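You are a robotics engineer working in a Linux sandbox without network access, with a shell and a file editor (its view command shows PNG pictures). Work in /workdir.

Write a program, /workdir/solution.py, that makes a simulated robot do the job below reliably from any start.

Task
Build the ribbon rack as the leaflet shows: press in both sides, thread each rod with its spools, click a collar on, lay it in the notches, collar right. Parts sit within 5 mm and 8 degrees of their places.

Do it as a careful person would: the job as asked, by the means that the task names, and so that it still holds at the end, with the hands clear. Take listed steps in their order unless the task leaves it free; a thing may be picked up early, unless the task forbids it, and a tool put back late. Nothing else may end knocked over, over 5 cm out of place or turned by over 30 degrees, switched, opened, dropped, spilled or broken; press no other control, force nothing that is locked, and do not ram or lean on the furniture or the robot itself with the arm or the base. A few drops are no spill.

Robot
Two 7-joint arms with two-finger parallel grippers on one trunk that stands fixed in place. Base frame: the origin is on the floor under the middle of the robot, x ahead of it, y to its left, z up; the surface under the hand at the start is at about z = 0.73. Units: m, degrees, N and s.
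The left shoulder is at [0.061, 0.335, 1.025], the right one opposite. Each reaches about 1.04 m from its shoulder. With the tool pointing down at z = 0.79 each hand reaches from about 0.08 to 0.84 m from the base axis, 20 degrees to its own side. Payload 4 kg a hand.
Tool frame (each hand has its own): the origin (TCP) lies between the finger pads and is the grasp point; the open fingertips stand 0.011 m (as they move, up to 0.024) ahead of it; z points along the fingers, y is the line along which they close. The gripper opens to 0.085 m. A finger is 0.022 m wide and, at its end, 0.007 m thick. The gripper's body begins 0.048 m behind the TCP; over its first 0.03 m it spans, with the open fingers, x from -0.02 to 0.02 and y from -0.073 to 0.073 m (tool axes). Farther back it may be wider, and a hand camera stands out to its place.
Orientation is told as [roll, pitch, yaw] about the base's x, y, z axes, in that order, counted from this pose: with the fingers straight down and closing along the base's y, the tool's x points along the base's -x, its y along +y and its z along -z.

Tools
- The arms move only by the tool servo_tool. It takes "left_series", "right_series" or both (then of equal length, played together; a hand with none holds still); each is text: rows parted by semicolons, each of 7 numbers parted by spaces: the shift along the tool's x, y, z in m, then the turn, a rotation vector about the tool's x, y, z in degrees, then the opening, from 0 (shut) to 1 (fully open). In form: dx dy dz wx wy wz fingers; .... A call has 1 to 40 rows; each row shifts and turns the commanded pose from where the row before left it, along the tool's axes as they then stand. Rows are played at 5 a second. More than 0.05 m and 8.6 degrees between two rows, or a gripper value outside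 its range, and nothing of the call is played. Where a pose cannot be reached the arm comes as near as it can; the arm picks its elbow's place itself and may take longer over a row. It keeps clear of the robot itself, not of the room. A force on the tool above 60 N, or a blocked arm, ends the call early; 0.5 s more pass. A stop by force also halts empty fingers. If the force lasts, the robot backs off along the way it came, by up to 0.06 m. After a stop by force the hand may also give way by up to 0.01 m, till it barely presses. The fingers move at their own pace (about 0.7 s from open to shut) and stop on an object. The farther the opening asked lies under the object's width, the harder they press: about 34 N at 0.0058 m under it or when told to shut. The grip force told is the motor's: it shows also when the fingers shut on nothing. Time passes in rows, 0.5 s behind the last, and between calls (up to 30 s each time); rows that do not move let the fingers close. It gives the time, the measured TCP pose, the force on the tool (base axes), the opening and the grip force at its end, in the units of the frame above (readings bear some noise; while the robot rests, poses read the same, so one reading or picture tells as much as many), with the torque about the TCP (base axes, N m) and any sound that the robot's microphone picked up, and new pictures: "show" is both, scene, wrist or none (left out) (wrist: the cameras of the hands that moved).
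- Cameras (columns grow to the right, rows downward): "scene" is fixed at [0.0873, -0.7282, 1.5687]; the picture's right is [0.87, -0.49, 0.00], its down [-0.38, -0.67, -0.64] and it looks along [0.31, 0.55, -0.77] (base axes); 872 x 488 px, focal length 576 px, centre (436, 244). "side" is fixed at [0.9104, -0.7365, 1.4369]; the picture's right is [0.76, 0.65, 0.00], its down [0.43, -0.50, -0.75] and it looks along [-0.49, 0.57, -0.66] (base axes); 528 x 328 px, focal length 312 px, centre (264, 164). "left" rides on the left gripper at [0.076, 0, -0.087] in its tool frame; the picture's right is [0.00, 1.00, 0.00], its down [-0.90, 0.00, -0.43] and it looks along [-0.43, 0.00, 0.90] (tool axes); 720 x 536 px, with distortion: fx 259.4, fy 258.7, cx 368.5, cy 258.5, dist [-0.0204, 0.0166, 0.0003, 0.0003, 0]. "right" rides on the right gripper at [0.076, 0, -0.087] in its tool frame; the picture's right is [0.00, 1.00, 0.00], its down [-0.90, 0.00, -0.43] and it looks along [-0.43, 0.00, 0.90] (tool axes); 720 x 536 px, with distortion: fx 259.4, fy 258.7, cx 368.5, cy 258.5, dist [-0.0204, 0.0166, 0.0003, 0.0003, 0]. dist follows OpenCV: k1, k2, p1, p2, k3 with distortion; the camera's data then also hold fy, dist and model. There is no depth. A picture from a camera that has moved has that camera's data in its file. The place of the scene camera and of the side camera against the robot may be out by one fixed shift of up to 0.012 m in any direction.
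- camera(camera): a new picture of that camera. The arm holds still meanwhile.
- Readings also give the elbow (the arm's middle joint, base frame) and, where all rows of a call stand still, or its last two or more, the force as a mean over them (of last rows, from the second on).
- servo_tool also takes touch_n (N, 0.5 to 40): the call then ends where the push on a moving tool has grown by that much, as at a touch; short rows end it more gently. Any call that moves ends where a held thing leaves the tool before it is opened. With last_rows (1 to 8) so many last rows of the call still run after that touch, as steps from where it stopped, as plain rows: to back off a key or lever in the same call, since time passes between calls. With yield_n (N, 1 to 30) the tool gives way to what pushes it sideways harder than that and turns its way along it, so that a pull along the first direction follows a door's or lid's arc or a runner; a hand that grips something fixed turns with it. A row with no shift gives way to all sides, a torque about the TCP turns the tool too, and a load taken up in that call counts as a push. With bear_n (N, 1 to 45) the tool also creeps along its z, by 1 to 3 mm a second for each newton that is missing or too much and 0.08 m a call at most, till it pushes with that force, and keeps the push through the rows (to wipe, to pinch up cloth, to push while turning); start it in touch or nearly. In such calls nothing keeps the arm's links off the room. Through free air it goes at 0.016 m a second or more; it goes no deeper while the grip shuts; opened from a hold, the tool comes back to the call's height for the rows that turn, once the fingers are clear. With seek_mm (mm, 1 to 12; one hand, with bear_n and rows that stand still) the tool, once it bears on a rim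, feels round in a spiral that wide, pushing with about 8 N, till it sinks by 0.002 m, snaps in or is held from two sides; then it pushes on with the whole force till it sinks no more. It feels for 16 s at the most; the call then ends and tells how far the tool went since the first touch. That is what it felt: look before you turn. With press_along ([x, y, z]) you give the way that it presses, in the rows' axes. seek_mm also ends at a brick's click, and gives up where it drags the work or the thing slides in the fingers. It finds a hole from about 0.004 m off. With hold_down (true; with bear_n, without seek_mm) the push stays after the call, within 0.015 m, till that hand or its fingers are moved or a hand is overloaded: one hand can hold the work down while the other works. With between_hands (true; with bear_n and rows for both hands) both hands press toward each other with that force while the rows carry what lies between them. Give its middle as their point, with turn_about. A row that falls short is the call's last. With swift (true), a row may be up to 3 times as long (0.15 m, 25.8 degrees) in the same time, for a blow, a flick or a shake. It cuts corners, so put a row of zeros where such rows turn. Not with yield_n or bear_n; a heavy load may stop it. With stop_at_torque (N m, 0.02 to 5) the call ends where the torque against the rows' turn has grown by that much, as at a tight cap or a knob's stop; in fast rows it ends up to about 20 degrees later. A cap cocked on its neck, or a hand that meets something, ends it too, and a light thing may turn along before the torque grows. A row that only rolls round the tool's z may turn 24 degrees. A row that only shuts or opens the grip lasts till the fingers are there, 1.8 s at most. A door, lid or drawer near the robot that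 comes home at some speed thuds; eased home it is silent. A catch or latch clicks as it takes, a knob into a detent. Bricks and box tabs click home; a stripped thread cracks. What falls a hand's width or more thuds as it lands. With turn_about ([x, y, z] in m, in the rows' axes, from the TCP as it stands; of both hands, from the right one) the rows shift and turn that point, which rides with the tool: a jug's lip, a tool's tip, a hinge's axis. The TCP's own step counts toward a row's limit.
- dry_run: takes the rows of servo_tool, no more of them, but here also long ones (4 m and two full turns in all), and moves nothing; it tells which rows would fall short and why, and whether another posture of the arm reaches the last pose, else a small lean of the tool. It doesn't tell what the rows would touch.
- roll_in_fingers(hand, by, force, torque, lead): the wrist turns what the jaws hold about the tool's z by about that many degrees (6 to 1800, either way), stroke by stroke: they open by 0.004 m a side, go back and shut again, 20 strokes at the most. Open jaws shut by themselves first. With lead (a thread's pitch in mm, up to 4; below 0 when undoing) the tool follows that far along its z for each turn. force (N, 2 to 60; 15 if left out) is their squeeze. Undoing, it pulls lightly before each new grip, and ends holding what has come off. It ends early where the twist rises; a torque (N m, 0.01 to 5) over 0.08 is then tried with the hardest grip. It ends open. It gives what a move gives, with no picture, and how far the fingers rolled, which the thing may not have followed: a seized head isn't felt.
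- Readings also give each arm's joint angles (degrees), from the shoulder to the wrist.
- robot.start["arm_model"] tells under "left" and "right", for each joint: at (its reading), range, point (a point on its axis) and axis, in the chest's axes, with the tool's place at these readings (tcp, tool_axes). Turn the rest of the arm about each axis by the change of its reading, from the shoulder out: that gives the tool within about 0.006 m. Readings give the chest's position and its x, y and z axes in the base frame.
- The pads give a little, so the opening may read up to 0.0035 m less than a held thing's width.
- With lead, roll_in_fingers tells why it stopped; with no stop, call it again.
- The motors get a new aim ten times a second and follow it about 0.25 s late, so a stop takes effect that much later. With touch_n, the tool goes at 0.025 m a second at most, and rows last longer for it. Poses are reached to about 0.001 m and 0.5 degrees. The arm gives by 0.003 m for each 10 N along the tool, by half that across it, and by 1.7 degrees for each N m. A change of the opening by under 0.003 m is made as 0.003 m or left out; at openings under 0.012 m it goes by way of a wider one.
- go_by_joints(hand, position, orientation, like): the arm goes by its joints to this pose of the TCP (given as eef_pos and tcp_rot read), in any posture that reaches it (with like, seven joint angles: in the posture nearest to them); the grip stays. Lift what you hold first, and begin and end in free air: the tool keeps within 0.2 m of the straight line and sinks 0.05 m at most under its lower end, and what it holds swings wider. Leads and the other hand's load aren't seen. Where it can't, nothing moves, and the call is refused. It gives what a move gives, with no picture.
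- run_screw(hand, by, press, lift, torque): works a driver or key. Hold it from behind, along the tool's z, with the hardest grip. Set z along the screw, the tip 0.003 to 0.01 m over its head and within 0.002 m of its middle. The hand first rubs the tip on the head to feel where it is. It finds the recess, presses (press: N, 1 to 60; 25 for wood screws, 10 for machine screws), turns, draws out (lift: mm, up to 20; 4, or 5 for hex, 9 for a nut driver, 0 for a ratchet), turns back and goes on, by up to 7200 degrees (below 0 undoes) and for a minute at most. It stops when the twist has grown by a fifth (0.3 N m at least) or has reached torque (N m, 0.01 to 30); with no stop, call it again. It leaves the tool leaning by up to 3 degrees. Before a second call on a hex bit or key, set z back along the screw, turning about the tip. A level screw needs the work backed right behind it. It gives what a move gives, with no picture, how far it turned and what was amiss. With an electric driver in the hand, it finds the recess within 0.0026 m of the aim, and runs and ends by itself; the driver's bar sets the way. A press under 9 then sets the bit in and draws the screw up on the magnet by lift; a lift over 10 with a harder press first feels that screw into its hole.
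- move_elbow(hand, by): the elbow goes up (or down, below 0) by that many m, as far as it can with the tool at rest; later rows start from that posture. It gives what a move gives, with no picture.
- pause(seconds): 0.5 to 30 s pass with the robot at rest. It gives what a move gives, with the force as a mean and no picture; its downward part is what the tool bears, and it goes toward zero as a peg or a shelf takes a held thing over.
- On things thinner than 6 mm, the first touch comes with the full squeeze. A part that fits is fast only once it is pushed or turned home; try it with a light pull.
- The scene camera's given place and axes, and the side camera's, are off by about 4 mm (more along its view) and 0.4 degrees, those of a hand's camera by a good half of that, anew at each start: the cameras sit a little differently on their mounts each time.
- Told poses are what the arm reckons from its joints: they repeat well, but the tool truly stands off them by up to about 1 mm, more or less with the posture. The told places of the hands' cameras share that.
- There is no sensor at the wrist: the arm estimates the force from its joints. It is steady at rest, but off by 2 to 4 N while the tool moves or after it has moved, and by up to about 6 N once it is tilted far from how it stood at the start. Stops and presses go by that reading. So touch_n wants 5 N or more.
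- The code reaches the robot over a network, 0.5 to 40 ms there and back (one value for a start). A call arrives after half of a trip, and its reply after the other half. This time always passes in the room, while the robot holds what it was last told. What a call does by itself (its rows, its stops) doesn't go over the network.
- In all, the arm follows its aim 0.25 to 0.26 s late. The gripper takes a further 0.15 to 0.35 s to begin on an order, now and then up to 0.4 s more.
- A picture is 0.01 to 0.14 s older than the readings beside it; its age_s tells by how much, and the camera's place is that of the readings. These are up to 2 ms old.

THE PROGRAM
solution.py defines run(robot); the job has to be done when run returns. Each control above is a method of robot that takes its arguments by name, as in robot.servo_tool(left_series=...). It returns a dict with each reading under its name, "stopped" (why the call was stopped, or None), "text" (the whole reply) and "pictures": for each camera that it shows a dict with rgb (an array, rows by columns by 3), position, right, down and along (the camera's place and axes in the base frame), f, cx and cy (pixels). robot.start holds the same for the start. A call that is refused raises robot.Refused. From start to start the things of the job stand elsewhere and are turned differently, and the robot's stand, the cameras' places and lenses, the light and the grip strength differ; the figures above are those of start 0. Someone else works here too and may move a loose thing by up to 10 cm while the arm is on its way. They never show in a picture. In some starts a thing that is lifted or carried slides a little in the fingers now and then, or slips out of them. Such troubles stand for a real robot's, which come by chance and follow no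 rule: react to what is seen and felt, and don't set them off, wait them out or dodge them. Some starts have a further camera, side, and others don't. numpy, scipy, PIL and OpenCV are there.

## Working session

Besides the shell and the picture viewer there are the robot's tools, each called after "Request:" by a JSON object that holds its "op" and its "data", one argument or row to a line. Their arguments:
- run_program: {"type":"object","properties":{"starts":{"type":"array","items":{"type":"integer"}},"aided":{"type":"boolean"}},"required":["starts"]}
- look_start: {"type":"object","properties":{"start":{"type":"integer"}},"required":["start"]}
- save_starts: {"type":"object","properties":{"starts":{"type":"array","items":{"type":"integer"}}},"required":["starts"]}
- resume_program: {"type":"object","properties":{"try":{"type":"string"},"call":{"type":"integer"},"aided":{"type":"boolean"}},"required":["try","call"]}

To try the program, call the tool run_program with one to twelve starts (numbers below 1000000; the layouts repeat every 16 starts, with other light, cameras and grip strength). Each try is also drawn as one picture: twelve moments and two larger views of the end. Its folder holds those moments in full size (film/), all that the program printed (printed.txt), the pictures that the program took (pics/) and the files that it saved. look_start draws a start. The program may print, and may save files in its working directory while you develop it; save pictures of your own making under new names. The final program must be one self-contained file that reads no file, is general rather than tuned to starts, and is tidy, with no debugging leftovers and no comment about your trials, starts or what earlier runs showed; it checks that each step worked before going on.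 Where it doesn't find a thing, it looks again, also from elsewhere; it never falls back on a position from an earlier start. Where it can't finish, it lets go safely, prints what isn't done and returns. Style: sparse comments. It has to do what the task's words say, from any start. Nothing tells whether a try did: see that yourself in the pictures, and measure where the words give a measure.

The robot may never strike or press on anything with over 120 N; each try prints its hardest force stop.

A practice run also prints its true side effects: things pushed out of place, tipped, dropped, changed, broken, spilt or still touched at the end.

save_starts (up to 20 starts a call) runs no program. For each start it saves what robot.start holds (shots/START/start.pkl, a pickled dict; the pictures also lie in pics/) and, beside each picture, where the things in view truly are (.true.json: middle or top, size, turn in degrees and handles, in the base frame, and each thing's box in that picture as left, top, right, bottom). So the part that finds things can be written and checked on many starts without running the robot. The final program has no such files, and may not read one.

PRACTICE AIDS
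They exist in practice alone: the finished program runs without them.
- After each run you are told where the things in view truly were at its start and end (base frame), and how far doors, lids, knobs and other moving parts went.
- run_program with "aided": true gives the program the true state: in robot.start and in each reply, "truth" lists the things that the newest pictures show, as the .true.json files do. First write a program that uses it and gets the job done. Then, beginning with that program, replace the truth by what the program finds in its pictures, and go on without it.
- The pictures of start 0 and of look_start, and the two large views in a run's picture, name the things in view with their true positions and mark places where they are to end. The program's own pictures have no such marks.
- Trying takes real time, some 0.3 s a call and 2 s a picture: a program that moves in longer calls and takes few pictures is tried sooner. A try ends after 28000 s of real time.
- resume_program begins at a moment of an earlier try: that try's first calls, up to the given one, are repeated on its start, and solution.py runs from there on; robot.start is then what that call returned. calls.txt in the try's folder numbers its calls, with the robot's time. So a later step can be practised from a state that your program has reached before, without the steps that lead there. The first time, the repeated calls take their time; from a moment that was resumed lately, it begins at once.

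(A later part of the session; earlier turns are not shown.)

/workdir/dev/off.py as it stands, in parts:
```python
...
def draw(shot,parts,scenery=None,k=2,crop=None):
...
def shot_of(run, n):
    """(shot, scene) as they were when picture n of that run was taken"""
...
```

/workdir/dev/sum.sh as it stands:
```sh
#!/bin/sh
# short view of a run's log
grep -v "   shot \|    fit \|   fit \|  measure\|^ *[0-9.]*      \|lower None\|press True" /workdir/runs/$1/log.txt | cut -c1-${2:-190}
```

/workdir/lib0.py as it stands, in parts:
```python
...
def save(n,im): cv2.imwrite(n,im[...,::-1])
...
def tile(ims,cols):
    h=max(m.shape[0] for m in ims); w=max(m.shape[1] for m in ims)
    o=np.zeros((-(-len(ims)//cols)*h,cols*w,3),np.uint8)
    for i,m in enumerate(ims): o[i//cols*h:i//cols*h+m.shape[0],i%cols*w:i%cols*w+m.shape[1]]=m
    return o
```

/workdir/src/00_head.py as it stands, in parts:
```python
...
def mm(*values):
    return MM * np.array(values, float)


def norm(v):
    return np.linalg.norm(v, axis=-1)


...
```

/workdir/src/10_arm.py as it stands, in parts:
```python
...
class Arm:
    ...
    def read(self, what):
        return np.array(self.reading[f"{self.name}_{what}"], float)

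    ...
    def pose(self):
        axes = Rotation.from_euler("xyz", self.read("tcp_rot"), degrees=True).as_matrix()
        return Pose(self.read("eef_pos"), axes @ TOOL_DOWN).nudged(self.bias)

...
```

Request:
{"op": "run_program", "data": {
  "starts": [34,35,38,40,41,42]
}}

```text
start 34: the program ran to its end; ended at 1120 s after 661 calls; force stops 0; side effects: none; picture: runs/015_start34/film.png
truly, at the start (base frame, m): spool rod middle [0.421, 0.278, 0.764], turned 44.0 degrees; red ribbon spool middle [0.514, -0.2, 0.75], turned -90.0 degrees; gold ribbon spool middle [0.514, 0.405, 0.75], turned -90.0 degrees; green ribbon spool middle [0.506, -0.357, 0.75], turned 81.0 degrees; white ribbon spool middle [0.613, 0.365, 0.75], turned 167.0 degrees; spool rod middle [0.611, 0.219, 0.751], turned -62.0 degrees; blue ribbon spool middle [0.426, 0.314, 0.75], turned -128.0 degrees; white ribbon spool middle [0.371, -0.327, 0.75], turned 49.0 degrees; pink ribbon spool middle [0.418, 0.481, 0.75], turned 124.0 degrees; red ribbon spool middle [0.689, 0.415, 0.75], turned -26.0 degrees; spool rod middle [0.619, 0.185, 0.815], turned -91.0 degrees; green ribbon spool middle [0.514, 0.32, 0.75], turned -90.0 degrees; pink ribbon spool middle [0.366, -0.191, 0.75], turned 117.0 degrees; gold ribbon spool middle [0.62, -0.331, 0.75], turned -55.0 degrees; blue ribbon spool middle [0.586, -0.23, 0.75], turned -111.0 degrees; stepped rack side middle [0.529, -0.075, 0.787], turned -90.0 degrees
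truly, at the end (base frame, m): spool rod middle [0.592, 0.05, 0.829], turned -180.0 degrees; red ribbon spool middle [0.467, 0.086, 0.796], turned 0.0 degrees; gold ribbon spool middle [0.467, 0.063, 0.796], turned 0.0 degrees; green ribbon spool middle [0.467, 0.041, 0.796], turned -180.0 degrees; white ribbon spool middle [0.53, 0.064, 0.812], turned -180.0 degrees; spool rod middle [0.53, 0.051, 0.813], turned 0.0 degrees; blue ribbon spool middle [0.53, 0.086, 0.812], turned 0.0 degrees; white ribbon spool middle [0.467, 0.019, 0.796], turned -180.0 degrees; pink ribbon spool middle [0.591, 0.063, 0.828], turned 0.0 degrees; red ribbon spool middle [0.53, 0.019, 0.812], turned 0.0 degrees; spool rod middle [0.467, 0.05, 0.797], turned 0.0 degrees; green ribbon spool middle [0.592, 0.086, 0.828], turned -180.0 degrees; pink ribbon spool middle [0.53, 0.042, 0.812], turned -180.0 degrees; gold ribbon spool middle [0.592, 0.041, 0.828], turned 0.0 degrees; blue ribbon spool middle [0.591, 0.019, 0.828], turned -180.0 degrees; stepped rack side middle [0.529, 0.111, 0.795], turned -90.0 degrees
OK ['100:there is no room to take the next part', '142:there is no room to take the next part', '188:there is no room to take the next part', '224:there is no room to take the next part', '288:the right arm was stopped', '416:the side slipped out of the fingers']

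start 35: the program ran to its end; ended at 841 s after 495 calls; force stops 0; side effects: none; picture: runs/015_start35/film.png
truly, at the start (base frame, m): spool rod middle [0.335, 0.065, 0.811], turned -162.0 degrees; red ribbon spool middle [0.454, -0.372, 0.75], turned -110.0 degrees; gold ribbon spool middle [0.464, 0.305, 0.75], turned -90.0 degrees; green ribbon spool middle [0.451, -0.452, 0.75], turned 161.0 degrees; white ribbon spool middle [0.634, 0.212, 0.75], turned 2.0 degrees; spool rod middle [0.469, 0.085, 0.815], turned -84.0 degrees; blue ribbon spool middle [0.389, 0.256, 0.75], turned 75.0 degrees; white ribbon spool middle [0.336, -0.397, 0.75], turned -31.0 degrees; pink ribbon spool middle [0.369, 0.381, 0.75], turned 180.0 degrees; red ribbon spool middle [0.633, 0.287, 0.75], turned -46.0 degrees; spool rod middle [0.47, 0.114, 0.751], turned 67.0 degrees; green ribbon spool middle [0.461, 0.228, 0.75], turned -171.0 degrees; pink ribbon spool middle [0.369, -0.3, 0.75], turned -90.0 degrees; gold ribbon spool middle [0.588, -0.451, 0.75], turned 32.0 degrees; blue ribbon spool middle [0.64, -0.365, 0.75], turned 111.0 degrees; stepped rack side middle [0.479, -0.175, 0.787], turned -90.0 degrees
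truly, at the end (base frame, m): spool rod middle [0.539, -0.051, 0.829], turned -180.0 degrees; red ribbon spool middle [0.416, -0.016, 0.796], turned 0.0 degrees; gold ribbon spool middle [0.416, -0.039, 0.796], turned 0.0 degrees; green ribbon spool middle [0.416, -0.061, 0.796], turned 0.0 degrees; white ribbon spool middle [0.478, -0.041, 0.812], turned 0.0 degrees; spool rod middle [0.478, -0.053, 0.813], turned 0.0 degrees; blue ribbon spool middle [0.478, -0.018, 0.812], turned -180.0 degrees; white ribbon spool middle [0.416, -0.083, 0.796], turned 180.0 degrees; pink ribbon spool middle [0.539, -0.039, 0.828], turned -180.0 degrees; red ribbon spool middle [0.478, -0.085, 0.812], turned 0.0 degrees; spool rod middle [0.416, -0.051, 0.797], turned 0.0 degrees; green ribbon spool middle [0.539, -0.016, 0.828], turned 0.0 degrees; pink ribbon spool middle [0.478, -0.063, 0.812], turned 0.0 degrees; gold ribbon spool middle [0.54, -0.061, 0.828], turned 0.0 degrees; blue ribbon spool middle [0.539, -0.083, 0.828], turned 0.0 degrees; stepped rack side middle [0.477, 0.01, 0.795], turned -90.0 degrees
OK []

start 38: the program ran to its end; ended at 1225 s after 868 calls; force stops 0; side effects: none; picture: runs/015_start38/film.png
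truly, at the start (base frame, m): spool rod middle [0.652, 0.13, 0.751], turned -92.0 degrees; red ribbon spool middle [0.664, -0.3, 0.75], turned -90.0 degrees; gold ribbon spool middle [0.664, 0.305, 0.75], turned -90.0 degrees; green ribbon spool middle [0.718, -0.48, 0.75], turned -159.0 degrees; white ribbon spool middle [0.759, 0.22, 0.75], turned -90.0 degrees; spool rod middle [0.669, 0.085, 0.815], turned -90.0 degrees; blue ribbon spool middle [0.579, 0.231, 0.75], turned -66.0 degrees; white ribbon spool middle [0.542, -0.441, 0.75], turned -162.0 degrees; pink ribbon spool middle [0.569, 0.305, 0.75], turned -90.0 degrees; red ribbon spool middle [0.863, 0.249, 0.75], turned -106.0 degrees; spool rod middle [0.777, -0.003, 0.763], turned 0.0 degrees; green ribbon spool middle [0.664, 0.22, 0.75], turned -90.0 degrees; pink ribbon spool middle [0.569, -0.3, 0.75], turned -90.0 degrees; gold ribbon spool middle [0.826, -0.434, 0.75], turned -65.0 degrees; blue ribbon spool middle [0.735, -0.392, 0.75], turned -86.0 degrees; stepped rack side middle [0.679, -0.175, 0.787], turned -90.0 degrees
truly, at the end (base frame, m): spool rod middle [0.742, -0.049, 0.829], turned 0.0 degrees; red ribbon spool middle [0.768, 0.086, 0.78], turned -88.0 degrees; gold ribbon spool middle [0.769, 0.086, 0.802], turned -90.0 degrees; green ribbon spool middle [0.742, -0.014, 0.828], turned 180.0 degrees; white ribbon spool middle [0.68, -0.038, 0.812], turned 0.0 degrees; spool rod middle [0.68, -0.05, 0.813], turned 0.0 degrees; blue ribbon spool middle [0.68, -0.015, 0.812], turned 180.0 degrees; white ribbon spool middle [0.769, 0.086, 0.845], turned -101.0 degrees; pink ribbon spool middle [0.742, -0.037, 0.828], turned 180.0 degrees; red ribbon spool middle [0.68,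 -0.082, 0.812], turned 0.0 degrees; spool rod middle [0.769, 0.086, 0.815], turned 132.0 degrees; green ribbon spool middle [0.768, 0.086, 0.823], turned -90.0 degrees; pink ribbon spool middle [0.68, -0.06, 0.812], turned 0.0 degrees; gold ribbon spool middle [0.742, -0.059, 0.828], turned 180.0 degrees; blue ribbon spool middle [0.742, -0.081, 0.828], turned 180.0 degrees; stepped rack side middle [0.68, 0.012, 0.795], turned -90.0 degrees
Given up, since the left arm was stopped. Still to do: click its collar on, lay the front rod in its notches.
FAIL ['99:there is no room to take the next part', '158:the right arm fell short', '530:the blue spool could not be lined up', '878:the left arm was stopped', '914:the left arm was stopped', '952:the left arm was stopped', '999:the left arm was stopped', '1033:the left arm was stopped', '1069:the left arm was stopped', '1115:the left arm was stopped', '1153:the left arm was stopped', '1188:the left arm was stopped', '1222:the left arm was stopped']

start 40: the program ran to its end; ended at 795 s after 482 calls; force stops 0; side effects: none; picture: runs/015_start40/film.png
truly, at the start (base frame, m): spool rod middle [0.565, 0.102, 0.758], turned -112.0 degrees; red ribbon spool middle [0.564, -0.25, 0.75], turned -90.0 degrees; gold ribbon spool middle [0.564, 0.355, 0.75], turned -90.0 degrees; green ribbon spool middle [0.558, -0.376, 0.75], turned -169.0 degrees; white ribbon spool middle [0.703, 0.285, 0.75], turned 96.0 degrees; spool rod middle [0.569, 0.135, 0.815], turned -89.0 degrees; blue ribbon spool middle [0.469, 0.27, 0.75], turned -90.0 degrees; white ribbon spool middle [0.433, -0.324, 0.75], turned 117.0 degrees; pink ribbon spool middle [0.435, 0.343, 0.75], turned 35.0 degrees; red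 ribbon spool middle [0.733, 0.356, 0.75], turned 89.0 degrees; spool rod middle [0.669, 0.135, 0.815], turned -90.0 degrees; green ribbon spool middle [0.563, 0.257, 0.75], turned -7.0 degrees; pink ribbon spool middle [0.434, -0.244, 0.75], turned 11.0 degrees; gold ribbon spool middle [0.635, -0.404, 0.75], turned -74.0 degrees; blue ribbon spool middle [0.691, -0.242, 0.75], turned 1.0 degrees; stepped rack side middle [0.579, -0.125, 0.787], turned -90.0 degrees
truly, at the end (base frame, m): spool rod middle [0.641, 0.0, 0.829], turned 0.0 degrees; red ribbon spool middle [0.518, 0.036, 0.796], turned 0.0 degrees; gold ribbon spool middle [0.518, 0.013, 0.796], turned 0.0 degrees; green ribbon spool middle [0.642, 0.036, 0.828], turned 0.0 degrees; white ribbon spool middle [0.58, 0.011, 0.812], turned 180.0 degrees; spool rod middle [0.58, -0.001, 0.813], turned -1.0 degrees; blue ribbon spool middle [0.641, -0.032, 0.828], turned 0.0 degrees; white ribbon spool middle [0.518, -0.031, 0.796], turned 180.0 degrees; pink ribbon spool middle [0.642, 0.013, 0.828], turned 180.0 degrees; red ribbon spool middle [0.579, -0.032, 0.812], turned 180.0 degrees; spool rod middle [0.518, 0.001, 0.797], turned 0.0 degrees; green ribbon spool middle [0.518, -0.009, 0.796], turned 0.0 degrees; pink ribbon spool middle [0.58, -0.011, 0.812], turned -1.0 degrees; gold ribbon spool middle [0.642, -0.009, 0.828], turned 180.0 degrees; blue ribbon spool middle [0.58, 0.034, 0.812], turned -1.0 degrees; stepped rack side middle [0.58, 0.062, 0.795], turned -90.0 degrees
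OK []

start 41: the program ran to its end; ended at 1037 s after 627 calls; force stops 0; side effects: none; picture: runs/015_start41/film.png
truly, at the start (base frame, m): spool rod middle [0.511, 0.288, 0.751], turned 156.0 degrees; red ribbon spool middle [0.617, -0.216, 0.75], turned -160.0 degrees; gold ribbon spool middle [0.614, 0.405, 0.75], turned -90.0 degrees; green ribbon spool middle [0.645, -0.358, 0.75], turned 129.0 degrees; white ribbon spool middle [0.727, 0.356, 0.75], turned 101.0 degrees; spool rod middle [0.619, 0.185, 0.815], turned -89.0 degrees; blue ribbon spool middle [0.491, 0.327, 0.75], turned 12.0 degrees; white ribbon spool middle [0.555, -0.383, 0.75], turned 32.0 degrees; pink ribbon spool middle [0.519, 0.405, 0.75], turned -90.0 degrees; red ribbon spool middle [0.708, 0.444, 0.75], turned 55.0 degrees; spool rod middle [0.634, 0.229, 0.751], turned 76.0 degrees; green ribbon spool middle [0.614, 0.32, 0.75], turned -90.0 degrees; pink ribbon spool middle [0.519, -0.2, 0.75], turned -90.0 degrees; gold ribbon spool middle [0.768, -0.344, 0.75], turned -50.0 degrees; blue ribbon spool middle [0.799, -0.209, 0.75], turned 46.0 degrees; stepped rack side middle [0.629, -0.075, 0.787], turned -90.0 degrees
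truly, at the end (base frame, m): spool rod middle [0.685, 0.046, 0.829], turned 180.0 degrees; red ribbon spool middle [0.624, 0.014, 0.812], turned 0.0 degrees; gold ribbon spool middle [0.685, 0.037, 0.828], turned 0.0 degrees; green ribbon spool middle [0.561, 0.036, 0.796], turned -180.0 degrees; white ribbon spool middle [0.624, 0.059, 0.812], turned 0.0 degrees; spool rod middle [0.624, 0.046, 0.813], turned 0.0 degrees; blue ribbon spool middle [0.685, 0.014, 0.828], turned 180.0 degrees; white ribbon spool middle [0.562, 0.014, 0.796], turned -180.0 degrees; pink ribbon spool middle [0.624, 0.036, 0.812], turned 180.0 degrees; red ribbon spool middle [0.562, 0.081, 0.796], turned 0.0 degrees; spool rod middle [0.562, 0.046, 0.797], turned 0.0 degrees; green ribbon spool middle [0.685, 0.081, 0.828], turned 0.0 degrees; pink ribbon spool middle [0.685, 0.059, 0.828], turned 0.0 degrees; gold ribbon spool middle [0.562, 0.058, 0.796], turned -179.0 degrees; blue ribbon spool middle [0.624, 0.081, 0.812], turned 0.0 degrees; stepped rack side middle [0.623, -0.015, 0.795], turned -90.0 degrees
OK ['77:the rod slipped out of the fingers', '363:the green spool slipped out of the fingers']

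start 42: the program ran to its end; ended at 944 s after 559 calls; force stops 0; side effects: none; picture: runs/015_start42/film.png
truly, at the start (base frame, m): spool rod middle [0.419, -0.015, 0.815], turned -90.0 degrees; red ribbon spool middle [0.491, -0.385, 0.75], turned 152.0 degrees; gold ribbon spool middle [0.514, 0.205, 0.75], turned -90.0 degrees; green ribbon spool middle [0.562, -0.568, 0.75], turned 75.0 degrees; white ribbon spool middle [0.663, 0.129, 0.75], turned 143.0 degrees; spool rod middle [0.519, -0.014, 0.815], turned -94.0 degrees; blue ribbon spool middle [0.431, 0.109, 0.75], turned -179.0 degrees; white ribbon spool middle [0.459, -0.507, 0.75], turned -78.0 degrees; pink ribbon spool middle [0.409, 0.276, 0.75], turned 160.0 degrees; red ribbon spool middle [0.625, 0.287, 0.75], turned -81.0 degrees; spool rod middle [0.513, -0.041, 0.751], turned 70.0 degrees; green ribbon spool middle [0.514, 0.12, 0.75], turned -90.0 degrees; pink ribbon spool middle [0.419, -0.4, 0.75], turned -90.0 degrees; gold ribbon spool middle [0.704, -0.427, 0.75], turned 86.0 degrees; blue ribbon spool middle [0.577, -0.396, 0.75], turned 145.0 degrees; stepped rack side middle [0.529, -0.275, 0.787], turned -90.0 degrees
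truly, at the end (base frame, m): spool rod middle [0.591, -0.153, 0.829], turned 0.0 degrees; red ribbon spool middle [0.468, -0.117, 0.796], turned 180.0 degrees; gold ribbon spool middle [0.59, -0.162, 0.828], turned 0.0 degrees; green ribbon spool middle [0.468, -0.162, 0.796], turned 180.0 degrees; white ribbon spool middle [0.529, -0.138, 0.812], turned 179.0 degrees; spool rod middle [0.529, -0.151, 0.813], turned -1.0 degrees; blue ribbon spool middle [0.59, -0.184, 0.828], turned 0.0 degrees; white ribbon spool middle [0.468, -0.184, 0.796], turned -1.0 degrees; pink ribbon spool middle [0.591, -0.14, 0.828], turned 0.0 degrees; red ribbon spool middle [0.529, -0.182, 0.812], turned -1.0 degrees; spool rod middle [0.468, -0.152, 0.797], turned 0.0 degrees; green ribbon spool middle [0.591, -0.117, 0.828], turned 0.0 degrees; pink ribbon spool middle [0.529, -0.16, 0.812], turned -1.0 degrees; gold ribbon spool middle [0.468, -0.14, 0.796], turned 180.0 degrees; blue ribbon spool middle [0.53, -0.115, 0.812], turned -1.0 degrees; stepped rack side middle [0.53, -0.09, 0.795], turned -91.0 degrees
OK ['305:the blue spool was missed']
```

```bash
cd /workdir && dev/sum.sh 015_start34 | head -70
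```

```text
   0.0 SURVEY
  48.4   search missing | rods (array([-107. ,  157. ,   13.2]), array([-101.6,  299.7,   38.2])) (array([ 20.6, 138.4,  20. ]), array([151.2, 199.7,   5.3])) (array([ 94.1, 135.3,   4. ]), 
  48.4 STAND_ROD 2
  48.4   TAKE rod [ 86.1 169.1  11.9] 2.96 left az25 tilt14 cam+0.2 in part [-17.3  -9.7 118.8] open 27
 100.5 STAND_ROD 1
 100.5 TROUBLE stand_rod there is no room to take the next part
 100.5 LOOK_AGAIN
 142.5   review 93/1076 65/692 67/776 73/749 74/706 70/779 87/447 85/480 68/343 91/584 81/387 83/506 85/346 79/423 84/606 81/474 89/477 89/281 75/342 81/297 82/351 lost
 142.5   search
 142.5 STAND_ROD 1
 142.5 TROUBLE stand_rod there is no room to take the next part
 142.5 LOOK_AGAIN
 188.0   review 90/1009 68/669 69/682 74/735 76/781 67/754 88/408 82/441 72/314 89/584 85/393 82/526 89/233 75/432 83/597 84/387 87/487 85/234 77/354 79/444 84/326 lost
 188.0   search
 188.0 STAND_ROD 1
 188.0 TROUBLE stand_rod there is no room to take the next part
 188.0 LOOK_AGAIN
 220.5   dry: right hand would fall short: row 4, 5 (row 4: joint 6 at its end (1 is at the shoulder); short by 0.026 m and 10.0 degrees; another posture of the arm reaches the last pose) of
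 224.6   review 95/1081 65/654 69/680 74/751 68/657 69/738 87/425 86/391 65/340 89/592 79/390 78/522 86/295 77/417 81/592 77/390 87/590 90/324 74/375 77/300 80/345 lost
 224.6   search
 224.6 STAND_ROD 1
 224.6 TROUBLE stand_rod there is no room to take the next part
 224.6 LOOK_AGAIN
 263.7   review 93/1090 68/707 71/815 77/787 76/816 70/714 87/436 86/473 69/352 91/690 82/453 83/592 88/285 80/441 86/654 85/271 91/615 90/282 80/334 74/328 84/310 lost
 263.7   search
 263.7 STAND_ROD 1
 263.7   TAKE rod [-104.1  228.2   25.5] 4.00 right az147 tilt21 cam-0.2 in part [-3.9 -6.4 66.7] open 27
 286.4   dry: right hand would fall short: row 7, 8 (row 7: the arm would meet the other arm; short by 0.01 m and 13.0 degrees; no clear posture reaches the last pose from here; it does with
 286.4   dry: right hand would fall short: row 7, 8 (row 7: the arm would meet the other arm; short by 0.007 m and 7.0 degrees; no clear posture reaches the last pose from here; it does with
 286.4   dry: right hand would fall short: row 7, 8 (row 7: the arm would meet the other arm; short by 0.006 m and 5.0 degrees; no clear posture reaches the last pose from here; it does with
 288.4   SWING right [ 68.  75. -27.   1. -49. 107. -20.] [ 83.  63.   0.  61. -66.  90. 127.]
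 288.4   swing: it found no way there; nothing moved
 288.4 TROUBLE stand_rod the right arm was stopped
 288.4 PUT_AWAY <<run_path>.Arm object at 0x7f57f1737c50>
 301.9 LOOK_AGAIN
 342.6   review 94/1110 67/709 71/854 74/816 72/766 86/470 88/453 84/462 90/621 77/486 80/510 87/264 93/569 85/644 85/366 86/631 80/239 82/171 55/378 77/492 lost
 342.6   search rod (array([ -32.5, -321.8,   26.6]), array([ 0.1,  1. , -0. ]))
 342.6 STAND_ROD 1
 342.6   TAKE rod [ -32.5 -321.8   26.6] 0.73 left az85 tilt35 cam+0.6 in part [-0.  -6.6 68.6] open 27
 376.7 PRESS_SIDE left
 376.7   TAKE side [   4.  -125.7   48.5] 1.10 left az110 tilt0 cam+0.0 in part [22. -0. 76.] open 18
 405.3 PRESS_SIDE right
 405.3   TAKE side [   3.8 -175.9   48.4] 0.04 left az67 tilt0 cam-0.0 in part [22. -0. 76.] open 26
 416.9 TROUBLE press_side the side slipped out of the fingers
 416.9 LOOK_AGAIN
 457.4   review 76/1592 72/763 73/691 70/740 85/472 84/455 85/475 90/651 82/393 85/485 66/315 91/557 82/630 79/417 89/455 67/296 70/290 78/287 87/298 lost
 457.4   search side (array([   6.2, -176.1,   48.4]), array([-0., -0.,  1.]))
 457.4 PRESS_SIDE right
 457.4   TAKE side [   6.2 -176.1   48.4] 0.02 right az228 tilt0 cam+0.0 in part [22. -0. 76.] open 26
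 496.6 THREAD rod
 496.6   TAKE green spool [-10.8 271.   10.2] 0.23 right az209 tilt38 cam+0.6 in part [-3.7 -2.2 12.5] open 66
 526.7 THREAD rod
 526.7   TAKE pink spool [-107.2  432.3   10.3] 0.52 right az250 tilt38 cam+0.6 in part [-1.5 -4.  12.5] open 66
 556.3 THREAD rod
 556.3   TAKE gold spool [  95.1 -382.7   10.6] 0.37 right az259 tilt37 cam+0.6 in part [-0.6 -3.6 11.7] open 66
 586.6 THREAD rod
 586.6   TAKE blue spool [  61.  -281.2   10.9] 0.43 right az279 tilt37 cam+0.6 in part [ 0.6 -3.6 11.7] open 66
 614.2 THREAD rod
 614.2   TAKE collar [ -0.7 200.6   5.1] 0.84 left az121 tilt15 cam+0.3 in part [-1.9  3.4 20.5] open 46
 646.2 CLICK_COLLAR rod
 658.5 LAY rod
 658.5   TAKE rod [-105.8  135.7   76.4] 0.32 right az160 tilt60 cam-0.9 in part [-9.8  3.6 76. ] open 66
 677.4   dry: right hand would fall short: row 3, 4, 5, 6, 7 (row 3: joint 6 at its end (1 is at the shoulder); short by 0.021 m and 9.0 degrees; another posture of the arm reaches the last 
 694.0 THREAD rod
 694.0   TAKE blue spool [-99.1 264.9  10.1] 0.41 right az270 tilt29 cam+0.5 in part [-0.  -3.5 13.1] open 66
 724.3 THREAD rod
 724.3   TAKE white spool [ 88.5 316.3  10.2] 0.52 right az229 tilt38 cam+0.6 in part [-2.8 -3.3 12.5] open 66
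 751.9 THREAD rod
 751.9   TAKE pink spool [-159.1 -241.7   10.6] 0.54 left az199 tilt37 cam+0.6 in part [-3.5 -1.3 11.7] open 66
 787.4 THREAD rod
```

```bash
cd /workdir && dev/sum.sh 015_start38 230 | grep -v "THREAD\|TAKE.*\(spool\|collar\)" | head -60
```

```text
   0.0 SURVEY
  42.9   search missing | rods (array([101.7, 119. ,  23.4]), array([101.1, -26. ,  24.3])) (array([-94.9, 175. ,  20.6]), array([ 48.8, 185.2,   4.5])) (array([ -6. , 134.5,   4. ]), array([ -5.5, 134.5, 149. ]))
  42.9 STAND_ROD 2
  42.9   TAKE rod [-22.8 180.1  12.6] 1.94 left az59 tilt24 cam-0.2 in part [-16.6   2.9  54.4] open 27
  71.4   dry: left hand would fall short: row 4, 5 (row 4: joint 6 at its end (1 is at the shoulder); short by 0.005 m and 6.0 degrees; another posture of the arm reaches the last pose) of 10
  99.5 STAND_ROD 1
  99.5 TROUBLE stand_rod there is no room to take the next part
  99.5 LOOK_AGAIN
 139.1   review 91/1007 64/698 66/732 61/851 61/719 61/674 78/412 73/436 77/404 80/587 69/495 73/491 77/563 81/305 77/592 78/263 75/564 84/305 72/437 73/268 72/246 lost
 139.1   search
 139.1 STAND_ROD 1
 139.1   TAKE rod [101.   46.8  23.3] 3.66 right az217 tilt12 cam+0.1 in part [ -0.1  21.5 135. ] open 25
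 153.1   dry: right hand would fall short: row 2, 3, 4, 5, 6, 7, 8, 9, 10, 11, 12 (row 2: joint 4 at its end (1 is at the shoulder); short by 0.005 m and 5.0 degrees; another posture of the arm reaches the last pose) of 12
 153.1   dry: right hand would fall short: row 3, 4, 5, 6, 7, 8, 9 (row 3: joint 4 at its end (1 is at the shoulder); short by 0.014 m and 12.0 degrees; another posture of the arm reaches the last pose) of 12
 158.4 TROUBLE stand_rod the right arm fell short
 158.4 PUT_AWAY <<run_path>.Arm object at 0x7f8028b2fc50>
 173.0 LOOK_AGAIN
 202.7   review 91/995 62/628 64/657 30/421 58/650 63/699 80/377 73/423 76/412 78/581 71/324 70/309 78/536 86/312 77/592 76/394 76/577 83/260 65/311 76/312 73/328 lost rod
 202.7   search rod (array([ -43.4, -399.1,   11. ]), array([-0.1, -1. , -0.1]))
 202.7 STAND_ROD 1
 202.7   TAKE rod [ -43.4 -399.1   11. ] 0.99 right az265 tilt43 cam+0.7 in part [ 0.7 13.9 73.8] open 27
 242.0 PRESS_SIDE left
 242.0   TAKE side [   4.6 -125.    48.5] 2.00 right az180 tilt7 cam+0.1 in part [21.2  0.  75.9] open 18
 273.1 PRESS_SIDE right
 273.1   TAKE side [   5.  -175.    48.5] 0.12 right az359 tilt0 cam-0.0 in part [22.  0. 76.] open 26
 458.7 CLICK_COLLAR rod
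 473.2 LAY rod
 473.2   TAKE rod [-106.7  135.2   76.2] 0.44 right az169 tilt60 cam-0.9 in part [-10.2   1.8  76. ] open 66
 492.7   dry: right hand would fall short: row 4, 5, 6, 7 (row 4: joint 4 at its end (1 is at the shoulder); short by 0.014 m and 8.0 degrees; another posture of the arm reaches the last pose) of 9
 530.6 TROUBLE thread the blue spool could not be lined up
 551.4 LOOK_AGAIN
 582.2   review 73/1808 68/650 67/1545 78/675 76/679 41/611 77/675 86/412 83/432 90/584 83/469 83/586 82/414 80/569 87/466 80/232 lost
 582.2   search
 689.3 CLICK_COLLAR rod
 708.4 LAY rod
 708.4   TAKE rod [ -7.  135.5  76. ] 1.78 left az80 tilt69 cam+0.9 in part [ 2.  11.1 74.1] open 66
 721.9   dry: left hand would fall short: row 3, 4, 5, 6, 7 (row 3: joint 4 at its end (1 is at the shoulder); short by 0.012 m and 15.0 degrees; another posture of the arm reaches the last pose) of 10
 875.7 CLICK_COLLAR rod
 876.9   dry: left hand would fall short: row 6, 7, 8, 9, 10 (row 6: joint 4 at its end (1 is at the shoulder); short by 0.002 m and 12.0 degrees; no clear posture reaches the last pose from here; it does with the tool turned by [
 876.9   dry: left hand would fall short: row 5, 6, 7, 8, 9, 10 (row 5: joint 4 at its end (1 is at the shoulder); short by 0.002 m and 3.0 degrees; no clear posture reaches the last pose from here; it does with the tool turned by
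 876.9   dry: left hand would fall short: row 5, 6, 7, 8, 9, 10 (row 5: joint 4 at its end (1 is at the shoulder); short by 0.003 m and 12.0 degrees; no clear posture reaches the last pose from here; it does with the tool turned b
 878.5   SWING left [-20.  54.   6.  29.  -5.  80.   2.] [-19.  68.   0.   0.  -0. 112. 161.]
 878.5   swing: it found no way there; nothing moved
 878.5 TROUBLE click_collar the left arm was stopped
 878.5 LOOK_AGAIN
 907.3   review 72/1764 70/1646 70/1657 71/1466 69/1661 63/1549 59/1640 lost
 907.3   search
 907.3 CLICK_COLLAR rod
 912.7   dry: left hand would fall short: row 10, 11 (row 10: joint 4 at its end (1 is at the shoulder); short by 0.046 m and 12.0 degrees; no clear posture reaches the last pose from here; it does with the tool turned by [0.0, -3
 912.7   dry: left hand would fall short: row 9, 10, 11 (row 9: joint 4 at its end (1 is at the shoulder); short by 0.032 m and 8.0 degrees; no clear posture reaches the last pose from here; it does with the tool turned by [0.0, -
 912.7   dry: left hand would fall short: row 7, 8, 9, 10, 11 (row 7: joint 4 at its end (1 is at the shoulder); short by 0.028 m and 7.0 degrees; no clear posture reaches the last pose from here; it does with the tool turned by [
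 914.3   SWING left [33. 23. 10. 72. -7. 82. 43.] [-19.  64.   0.   0.   0. 116. 161.]
 914.3   swing: it found no way there; nothing moved
 914.3 TROUBLE click_collar the left arm was stopped
 914.3 LOOK_AGAIN
 945.5   review 73/1764 68/1597 68/1600 69/1425 68/1608 64/1628 58/1627 lost
 945.5   search
 945.5 CLICK_COLLAR rod
 951.0   dry: left hand would fall short: row 10, 11 (row 10: joint 4 at its end (1 is at the shoulder); short by 0.044 m and 12.0 degrees; no clear posture reaches the last pose from here; it does with the tool turned by [0.0, -3
 951.0   dry: left hand would fall short: row 9, 10, 11 (row 9: joint 4 at its end (1 is at the shoulder); short by 0.03 m and 8.0 degrees; no clear posture reaches the last pose from here; it does with the tool turned by [0.0, -3
```

```bash
cd /workdir && cat /tmp/g.py; grep -n "shot" runs/015_start34/log.txt | sed -n '10,24p' | cut -c1-80; grep -n "shot" runs/015_start38/log.txt | sed -n '10,24p' | cut -c1-80; cat > /tmp/i.py <<'E'
exec(open('/workdir/dev/off.py').read())
ims=[]
for run,n,c in (('015_start34',14,(-100,220,20)),('015_start38',14,(100,50,20))):
    S=[shot_of(run,k) for k in range(n,n+8)]; W=S[-1][1]; c=W.kit@mm(*c)
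    S=sorted(S,key=lambda x:norm(x[0].pose.p-c))[:3]
    ims+=[draw(s,[],k=3,crop=(c,300)) for s,_ in S]
save('v/x.png',tile(ims,3))
E
export OMP_NUM_THREADS=1 OPENBLAS_NUM_THREADS=1; python3 /tmp/i.py
```

```text
src=open('/tmp/c.py').read(); exec(src[:src.index("if __name__")])
def att(t):
    back=-t.axis; return "%d/%d%s"%(np.degrees(np.arctan2(back[1],back[0]))%360,angle(back,UP),'+' if t.R[2,0]>0 else '-')
def desc(p):
    if not p.arm: return 'NONE'
    return '%s %.1f %s h%s t%d g%d'%(p.arm.name[0],p.cost,att(p.tool),(p.part.pose.local(p.tool.p)*1e3).round(),angle(-p.tool.axis,p.part.pose.axis),p.goal)
for i in map(int,sys.argv[1:]):
    A,S,T,W=prep(i); t0=time.time()
    print('==',i,[str(m) for m in W.missing])
    for r in [r for r in W.rods if r.pose and not W.block_of(r)]:
        free=[b for b in W.blocks if b not in map(W.block_of,W.rods)]
        t0=time.time(); p=cheapest(plan_grasp(W,a,r,[(0,b.seat) for b in free]) for a in A.values())
        out='  rod %s>%s  %s (%.0fs)'%((W.kit.local(r.pose.p)*1e3).round(),(W.kit.local(r.tip)*1e3).round(),desc(p),time.time()-t0)
        if p.cost>2.5:
            t0=time.time(); spots=free_spots(W,r,4); t1=time.time()
            q=cheapest(plan_grasp(W,a,r,spots) for a in A.values()); out+='\n      RELOC '+desc(q)+' (%.0fs+%.0fs)'%(t1-t0,time.time()-t1)
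            if q.arm:
                keep=r.pose; r.pose=spots[q.goal][1]; out+=' %s %.2f then '%((W.kit.local(r.centre)*1e3).round(),spots[q.goal][0])+desc(cheapest(plan_grasp(W,a,r,[(0,b.seat) for b in free]) for a in A.values())); r.pose=keep
        print(out,flush=True)
11:  48.4   shot 9 left bias [ 0.7  1.2 -0.1] j [-21.  41.  11.  54.  -6.  96. -
15:  76.6   shot 10 left bias [ 0.7  1.3 -0.4] j [  5.  65. -32.  47.  20.  84. 
17:  89.9   shot 11 left bias [ 0.6  1.4 -0.4] j [-61.  60.   5. 102.  69.  84. 
24: 100.5   shot 12 left bias [ 0.6  1.1 -0.4] j [-61.  58.   5. 102.  69.  85. 
29: 109.2   shot 13 left bias [ 0.7  1.4 -0.4] j [ 21.   8. -34. 116.   9.  39. 
30: 119.0   shot 14 left bias [ 0.8  1.3 -0.1] j [ -11.   31.   31.   82.  -19. 
31: 121.0   shot 15 left bias [ 0.8  1.  -0.1] j [   4.   41.   22.   64.  -39. 
32: 125.0   shot 16 left bias [ 0.4  1.  -0.1] j [-19.  39.   7.  58.  -4.  92. 
33: 131.8   shot 17 right bias [-0.8 -0.7 -0.2] j [  7.  31.   2.  76.   3.  80.
34: 136.2   shot 18 right bias [-0.4 -0.1 -0.4] j [  -8.   16.  -28.  101.   -4.
35: 139.3   shot 19 right bias [-0.5 -0.3 -0.3] j [ 46.  30. -25.  86. -40.  54.
36: 142.5   shot 20 right bias [-0.4 -0.6 -0.6] j [   3.   55.  -41.   62.    5.
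42: 150.8   shot 21 right bias [-0.6 -0.6 -0.4] j [-13.  44. -23.  61.  -6.  90.
43: 153.4   shot 22 right bias [-0.3 -0.4 -0.5] j [ -26.   21.  -43.  105.   -6.
44: 156.7   shot 23 right bias [-0.2 -0.  -0.5] j [  35.   31.  -40.   93.  -53.
11:  42.9   shot 9 left bias [-1.6  0.3 -0.3] j [ -4.  50. -18.  42.   2.  80.  
15:  63.5   shot 10 left bias [-1.6  0.2 -0.4] j [  1.  60. -17.  57.  -8.  74. 
18:  77.6   shot 11 left bias [-1.7  0.1 -0.4] j [ -71.   83.   35.   57.   35. 
34:  99.5   shot 12 left bias [-1.5 -0.1 -0.5] j [ -71.   83.   37.   58.   36. 
39: 106.1   shot 13 left bias [-1.8 -0.3 -0.3] j [ -64.   24.   32.  116.   40. 
40: 109.5   shot 14 left bias [-1.4 -0.2 -0.2] j [ -11.   48.   19.   48.  -16. 
41: 111.8   shot 15 left bias [-1.6 -0.3 -0.3] j [  1.  49.   3.  44. -30.  91. 
42: 115.2   shot 16 left bias [-1.7 -0.1 -0.4] j [-21.  50.   4.  41.   0.  82. 
43: 122.6   shot 17 right bias [ 0.3 -0.2 -0.6] j [ -0.  49. -10.  43. -12.  93.
44: 126.6   shot 18 right bias [ 0.4 -0.2 -0.5] j [ 26.  25.  14.  89.  -5.  54.
45: 135.0   shot 19 right bias [ 0.5 -0.6 -0.6] j [  12.   38.  -50.   82.  -52.
46: 139.1   shot 20 right bias [ 0.5 -0.5 -0.8] j [-10.  64. -54.  50.  -9.  69.
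51: 145.0   shot 21 right bias [ 0.5 -0.8 -0.7] j [ 11.  67. -31.  37. -27.  68.
57: 164.3   shot 22 right bias [ 0.2 -0.7 -0.5] j [ -33.   59.  -19.   65.   -5.
63: 173.0   shot 23 right bias [ 0.2 -0.5 -0.7] j [ -33.   56.  -20.   64.   -5.
```

View /workdir/v/x.png

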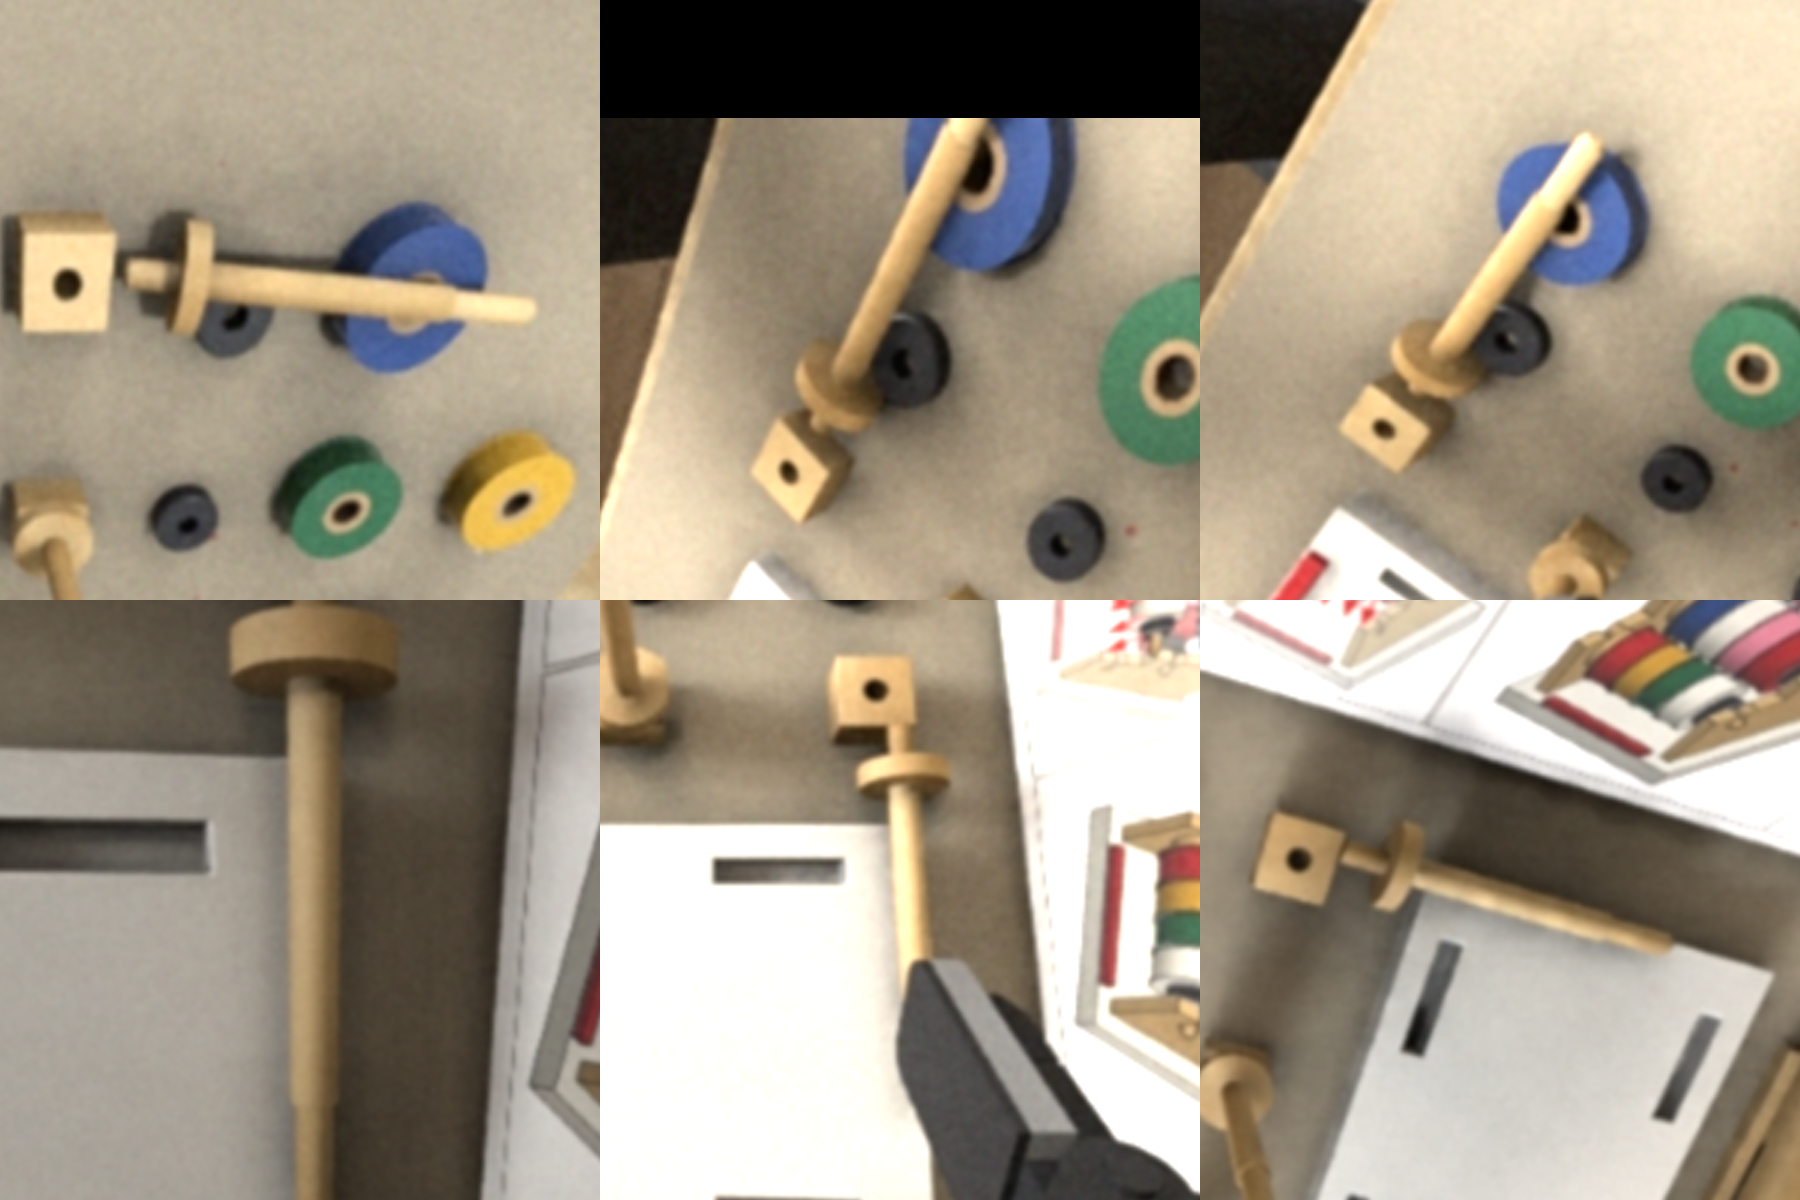

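```bash
cd /workdir && awk '$1>505 && $1<583' runs/015_start38/log.txt | cut -c1-170 | grep -v "  shot" | cut -c1-150 | head -24; echo; grep "fit base\|TROUBLE\|search\|PRESS\|LAY" runs/015_start41/log.txt | cut -c1-150; grep -A6 "slipped" runs/015_start41/log.txt | head -3
```

```text
 506.2      right [ 66.7  -4.5 101. ] F [-0.9  1.7  3.9] gap 49.7 
 506.2   lower None
 509.6   fit rod 67/286 moved [0.  0.7 0.6] tilt 91.4
 509.6 THREAD rod
 509.6   TAKE blue spool [-97.2 280.8  10.9] 0.17 right az180 tilt37 cam+0.6 in part [-3.7  0.  11.7] open 66
 514.8   fit blue spool 98/79 moved [ 2.7 -0.2 -0.1] tilt 0.0
 525.8   fit rod 68/94 moved [ 1.9 -0.9 -0. ] tilt 0.0
 525.8   measure az159 tilt38 cam+0.6 hold [-4.   0.1  4.9] [0.  1.3 0. ] gap 49.7 supports 86/69 85/69 83/69 91/69 46/83 46/86 68/94
 527.2   fit rod 73/94 moved [ 0.1  0.1 -0. ] tilt 0.0
 527.2   measure az160 tilt36 cam+0.6 hold [ 0.9  0.  -2. ] [-0.   9.3 -0. ] gap 49.7 supports 83/69 83/69 76/75 93/73 50/84 45/86 73/94
 529.0   fit rod 64/116 moved [-0.2  0.   0. ] tilt 0.0
 529.0   measure az161 tilt27 cam+0.5 hold [-0.9 -0.   1.3] [-0.  -5.5 -0. ] gap 49.7 supports 86/69 86/69 83/69 84/75 73/76 28/88 64/116
 530.6   fit rod 68/110 moved [-0.2  0.  -0. ] tilt 0.0
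 530.6   measure az159 tilt32 cam+0.5 hold [ 0.8 -0.  -1.5] [-0.  6. -0.] gap 49.7 supports 81/69 81/69 84/69 90/75 58/81 40/86 68/110
 530.6 TROUBLE thread the blue spool could not be lined up
 530.6 THREAD rod
 534.5   fit rod 75/115 moved [ 1.8 -0.5  0. ] tilt 0.0
 534.5   measure az230 tilt26 cam+0.4 hold [-1.   0.   1.5] [ 0.  -6.2  0. ] gap 49.7 supports 93/69 93/69 94/69 87/75 68/75 31/87 75/115
 537.3   fit rod 62/110 moved [-0.4 -0.2  0. ] tilt 0.0
 537.3   measure az269 tilt32 cam+0.5 hold [-0.1 -0.   0.2] [ 0.  -1.6  0. ] gap 49.7 supports 92/69 92/69 93/69 89/69 54/82 38/86 62/110
 539.9      right [ -4.3 132.4 183.7] F [-0.9  0.4  0.9] gap 49.7 
 542.0      right [ -4.8 131.5 172.6] F [-0.9  0.2 -0.4] gap 49.7 
 547.5      right [ -5.5 131.7  63.9] F [-0.9  1.4  1.7] gap 49.7 
 547.5   lower None

  42.3   search missing | rods (array([ -5.8, 134.8,   4.3]), array([ -6.6, 134.8, 149.3])) (array([-133.1,  169. ,   19.7]), array([-92.9, 307.5,   5
  77.0 TROUBLE stand_rod the rod slipped out of the fingers
 116.3   search rod (array([ 94.9, 112.1,  87.4]), array([ 0. , -0.3,  0.9]))
 265.9 PRESS_SIDE left
 283.4   fit base 95/92 moved [-1.6  0.7 -0.8] tilt 0.0
 309.8   fit base 88/186 moved [-3.2 -2.9 -0.7] tilt 0.0
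 309.8 PRESS_SIDE right
 322.9   fit base 86/168 moved [0.1 0.2 0.1] tilt 0.0
 348.7   fit base 84/280 moved [-2.5 -0.7 -0.2] tilt 0.0
 363.4 TROUBLE thread the green spool slipped out of the fingers
 399.0   search green spool (array([  14.5, -395.4,   10.8]), array([-0.,  0.,  1.]))
 566.4 LAY rod
 590.4   fit base 86/92 moved [-0.1 -0.3 -0.4] tilt 0.0
 772.0 LAY rod
 799.6   fit base 82/111 moved [1.8 0.  0. ] tilt 0.0
 984.2 LAY rod
1008.0   fit base 74/206 moved [-0.7  0.8 -0.3] tilt 0.1
  77.0 TROUBLE stand_rod the rod slipped out of the fingers
  77.0 LOOK_AGAIN
  84.8   shot 11 left bias [ 1.9 -0.2 -0.2] j [-13.  16.  22. 108. -29.  39. 164.]
```

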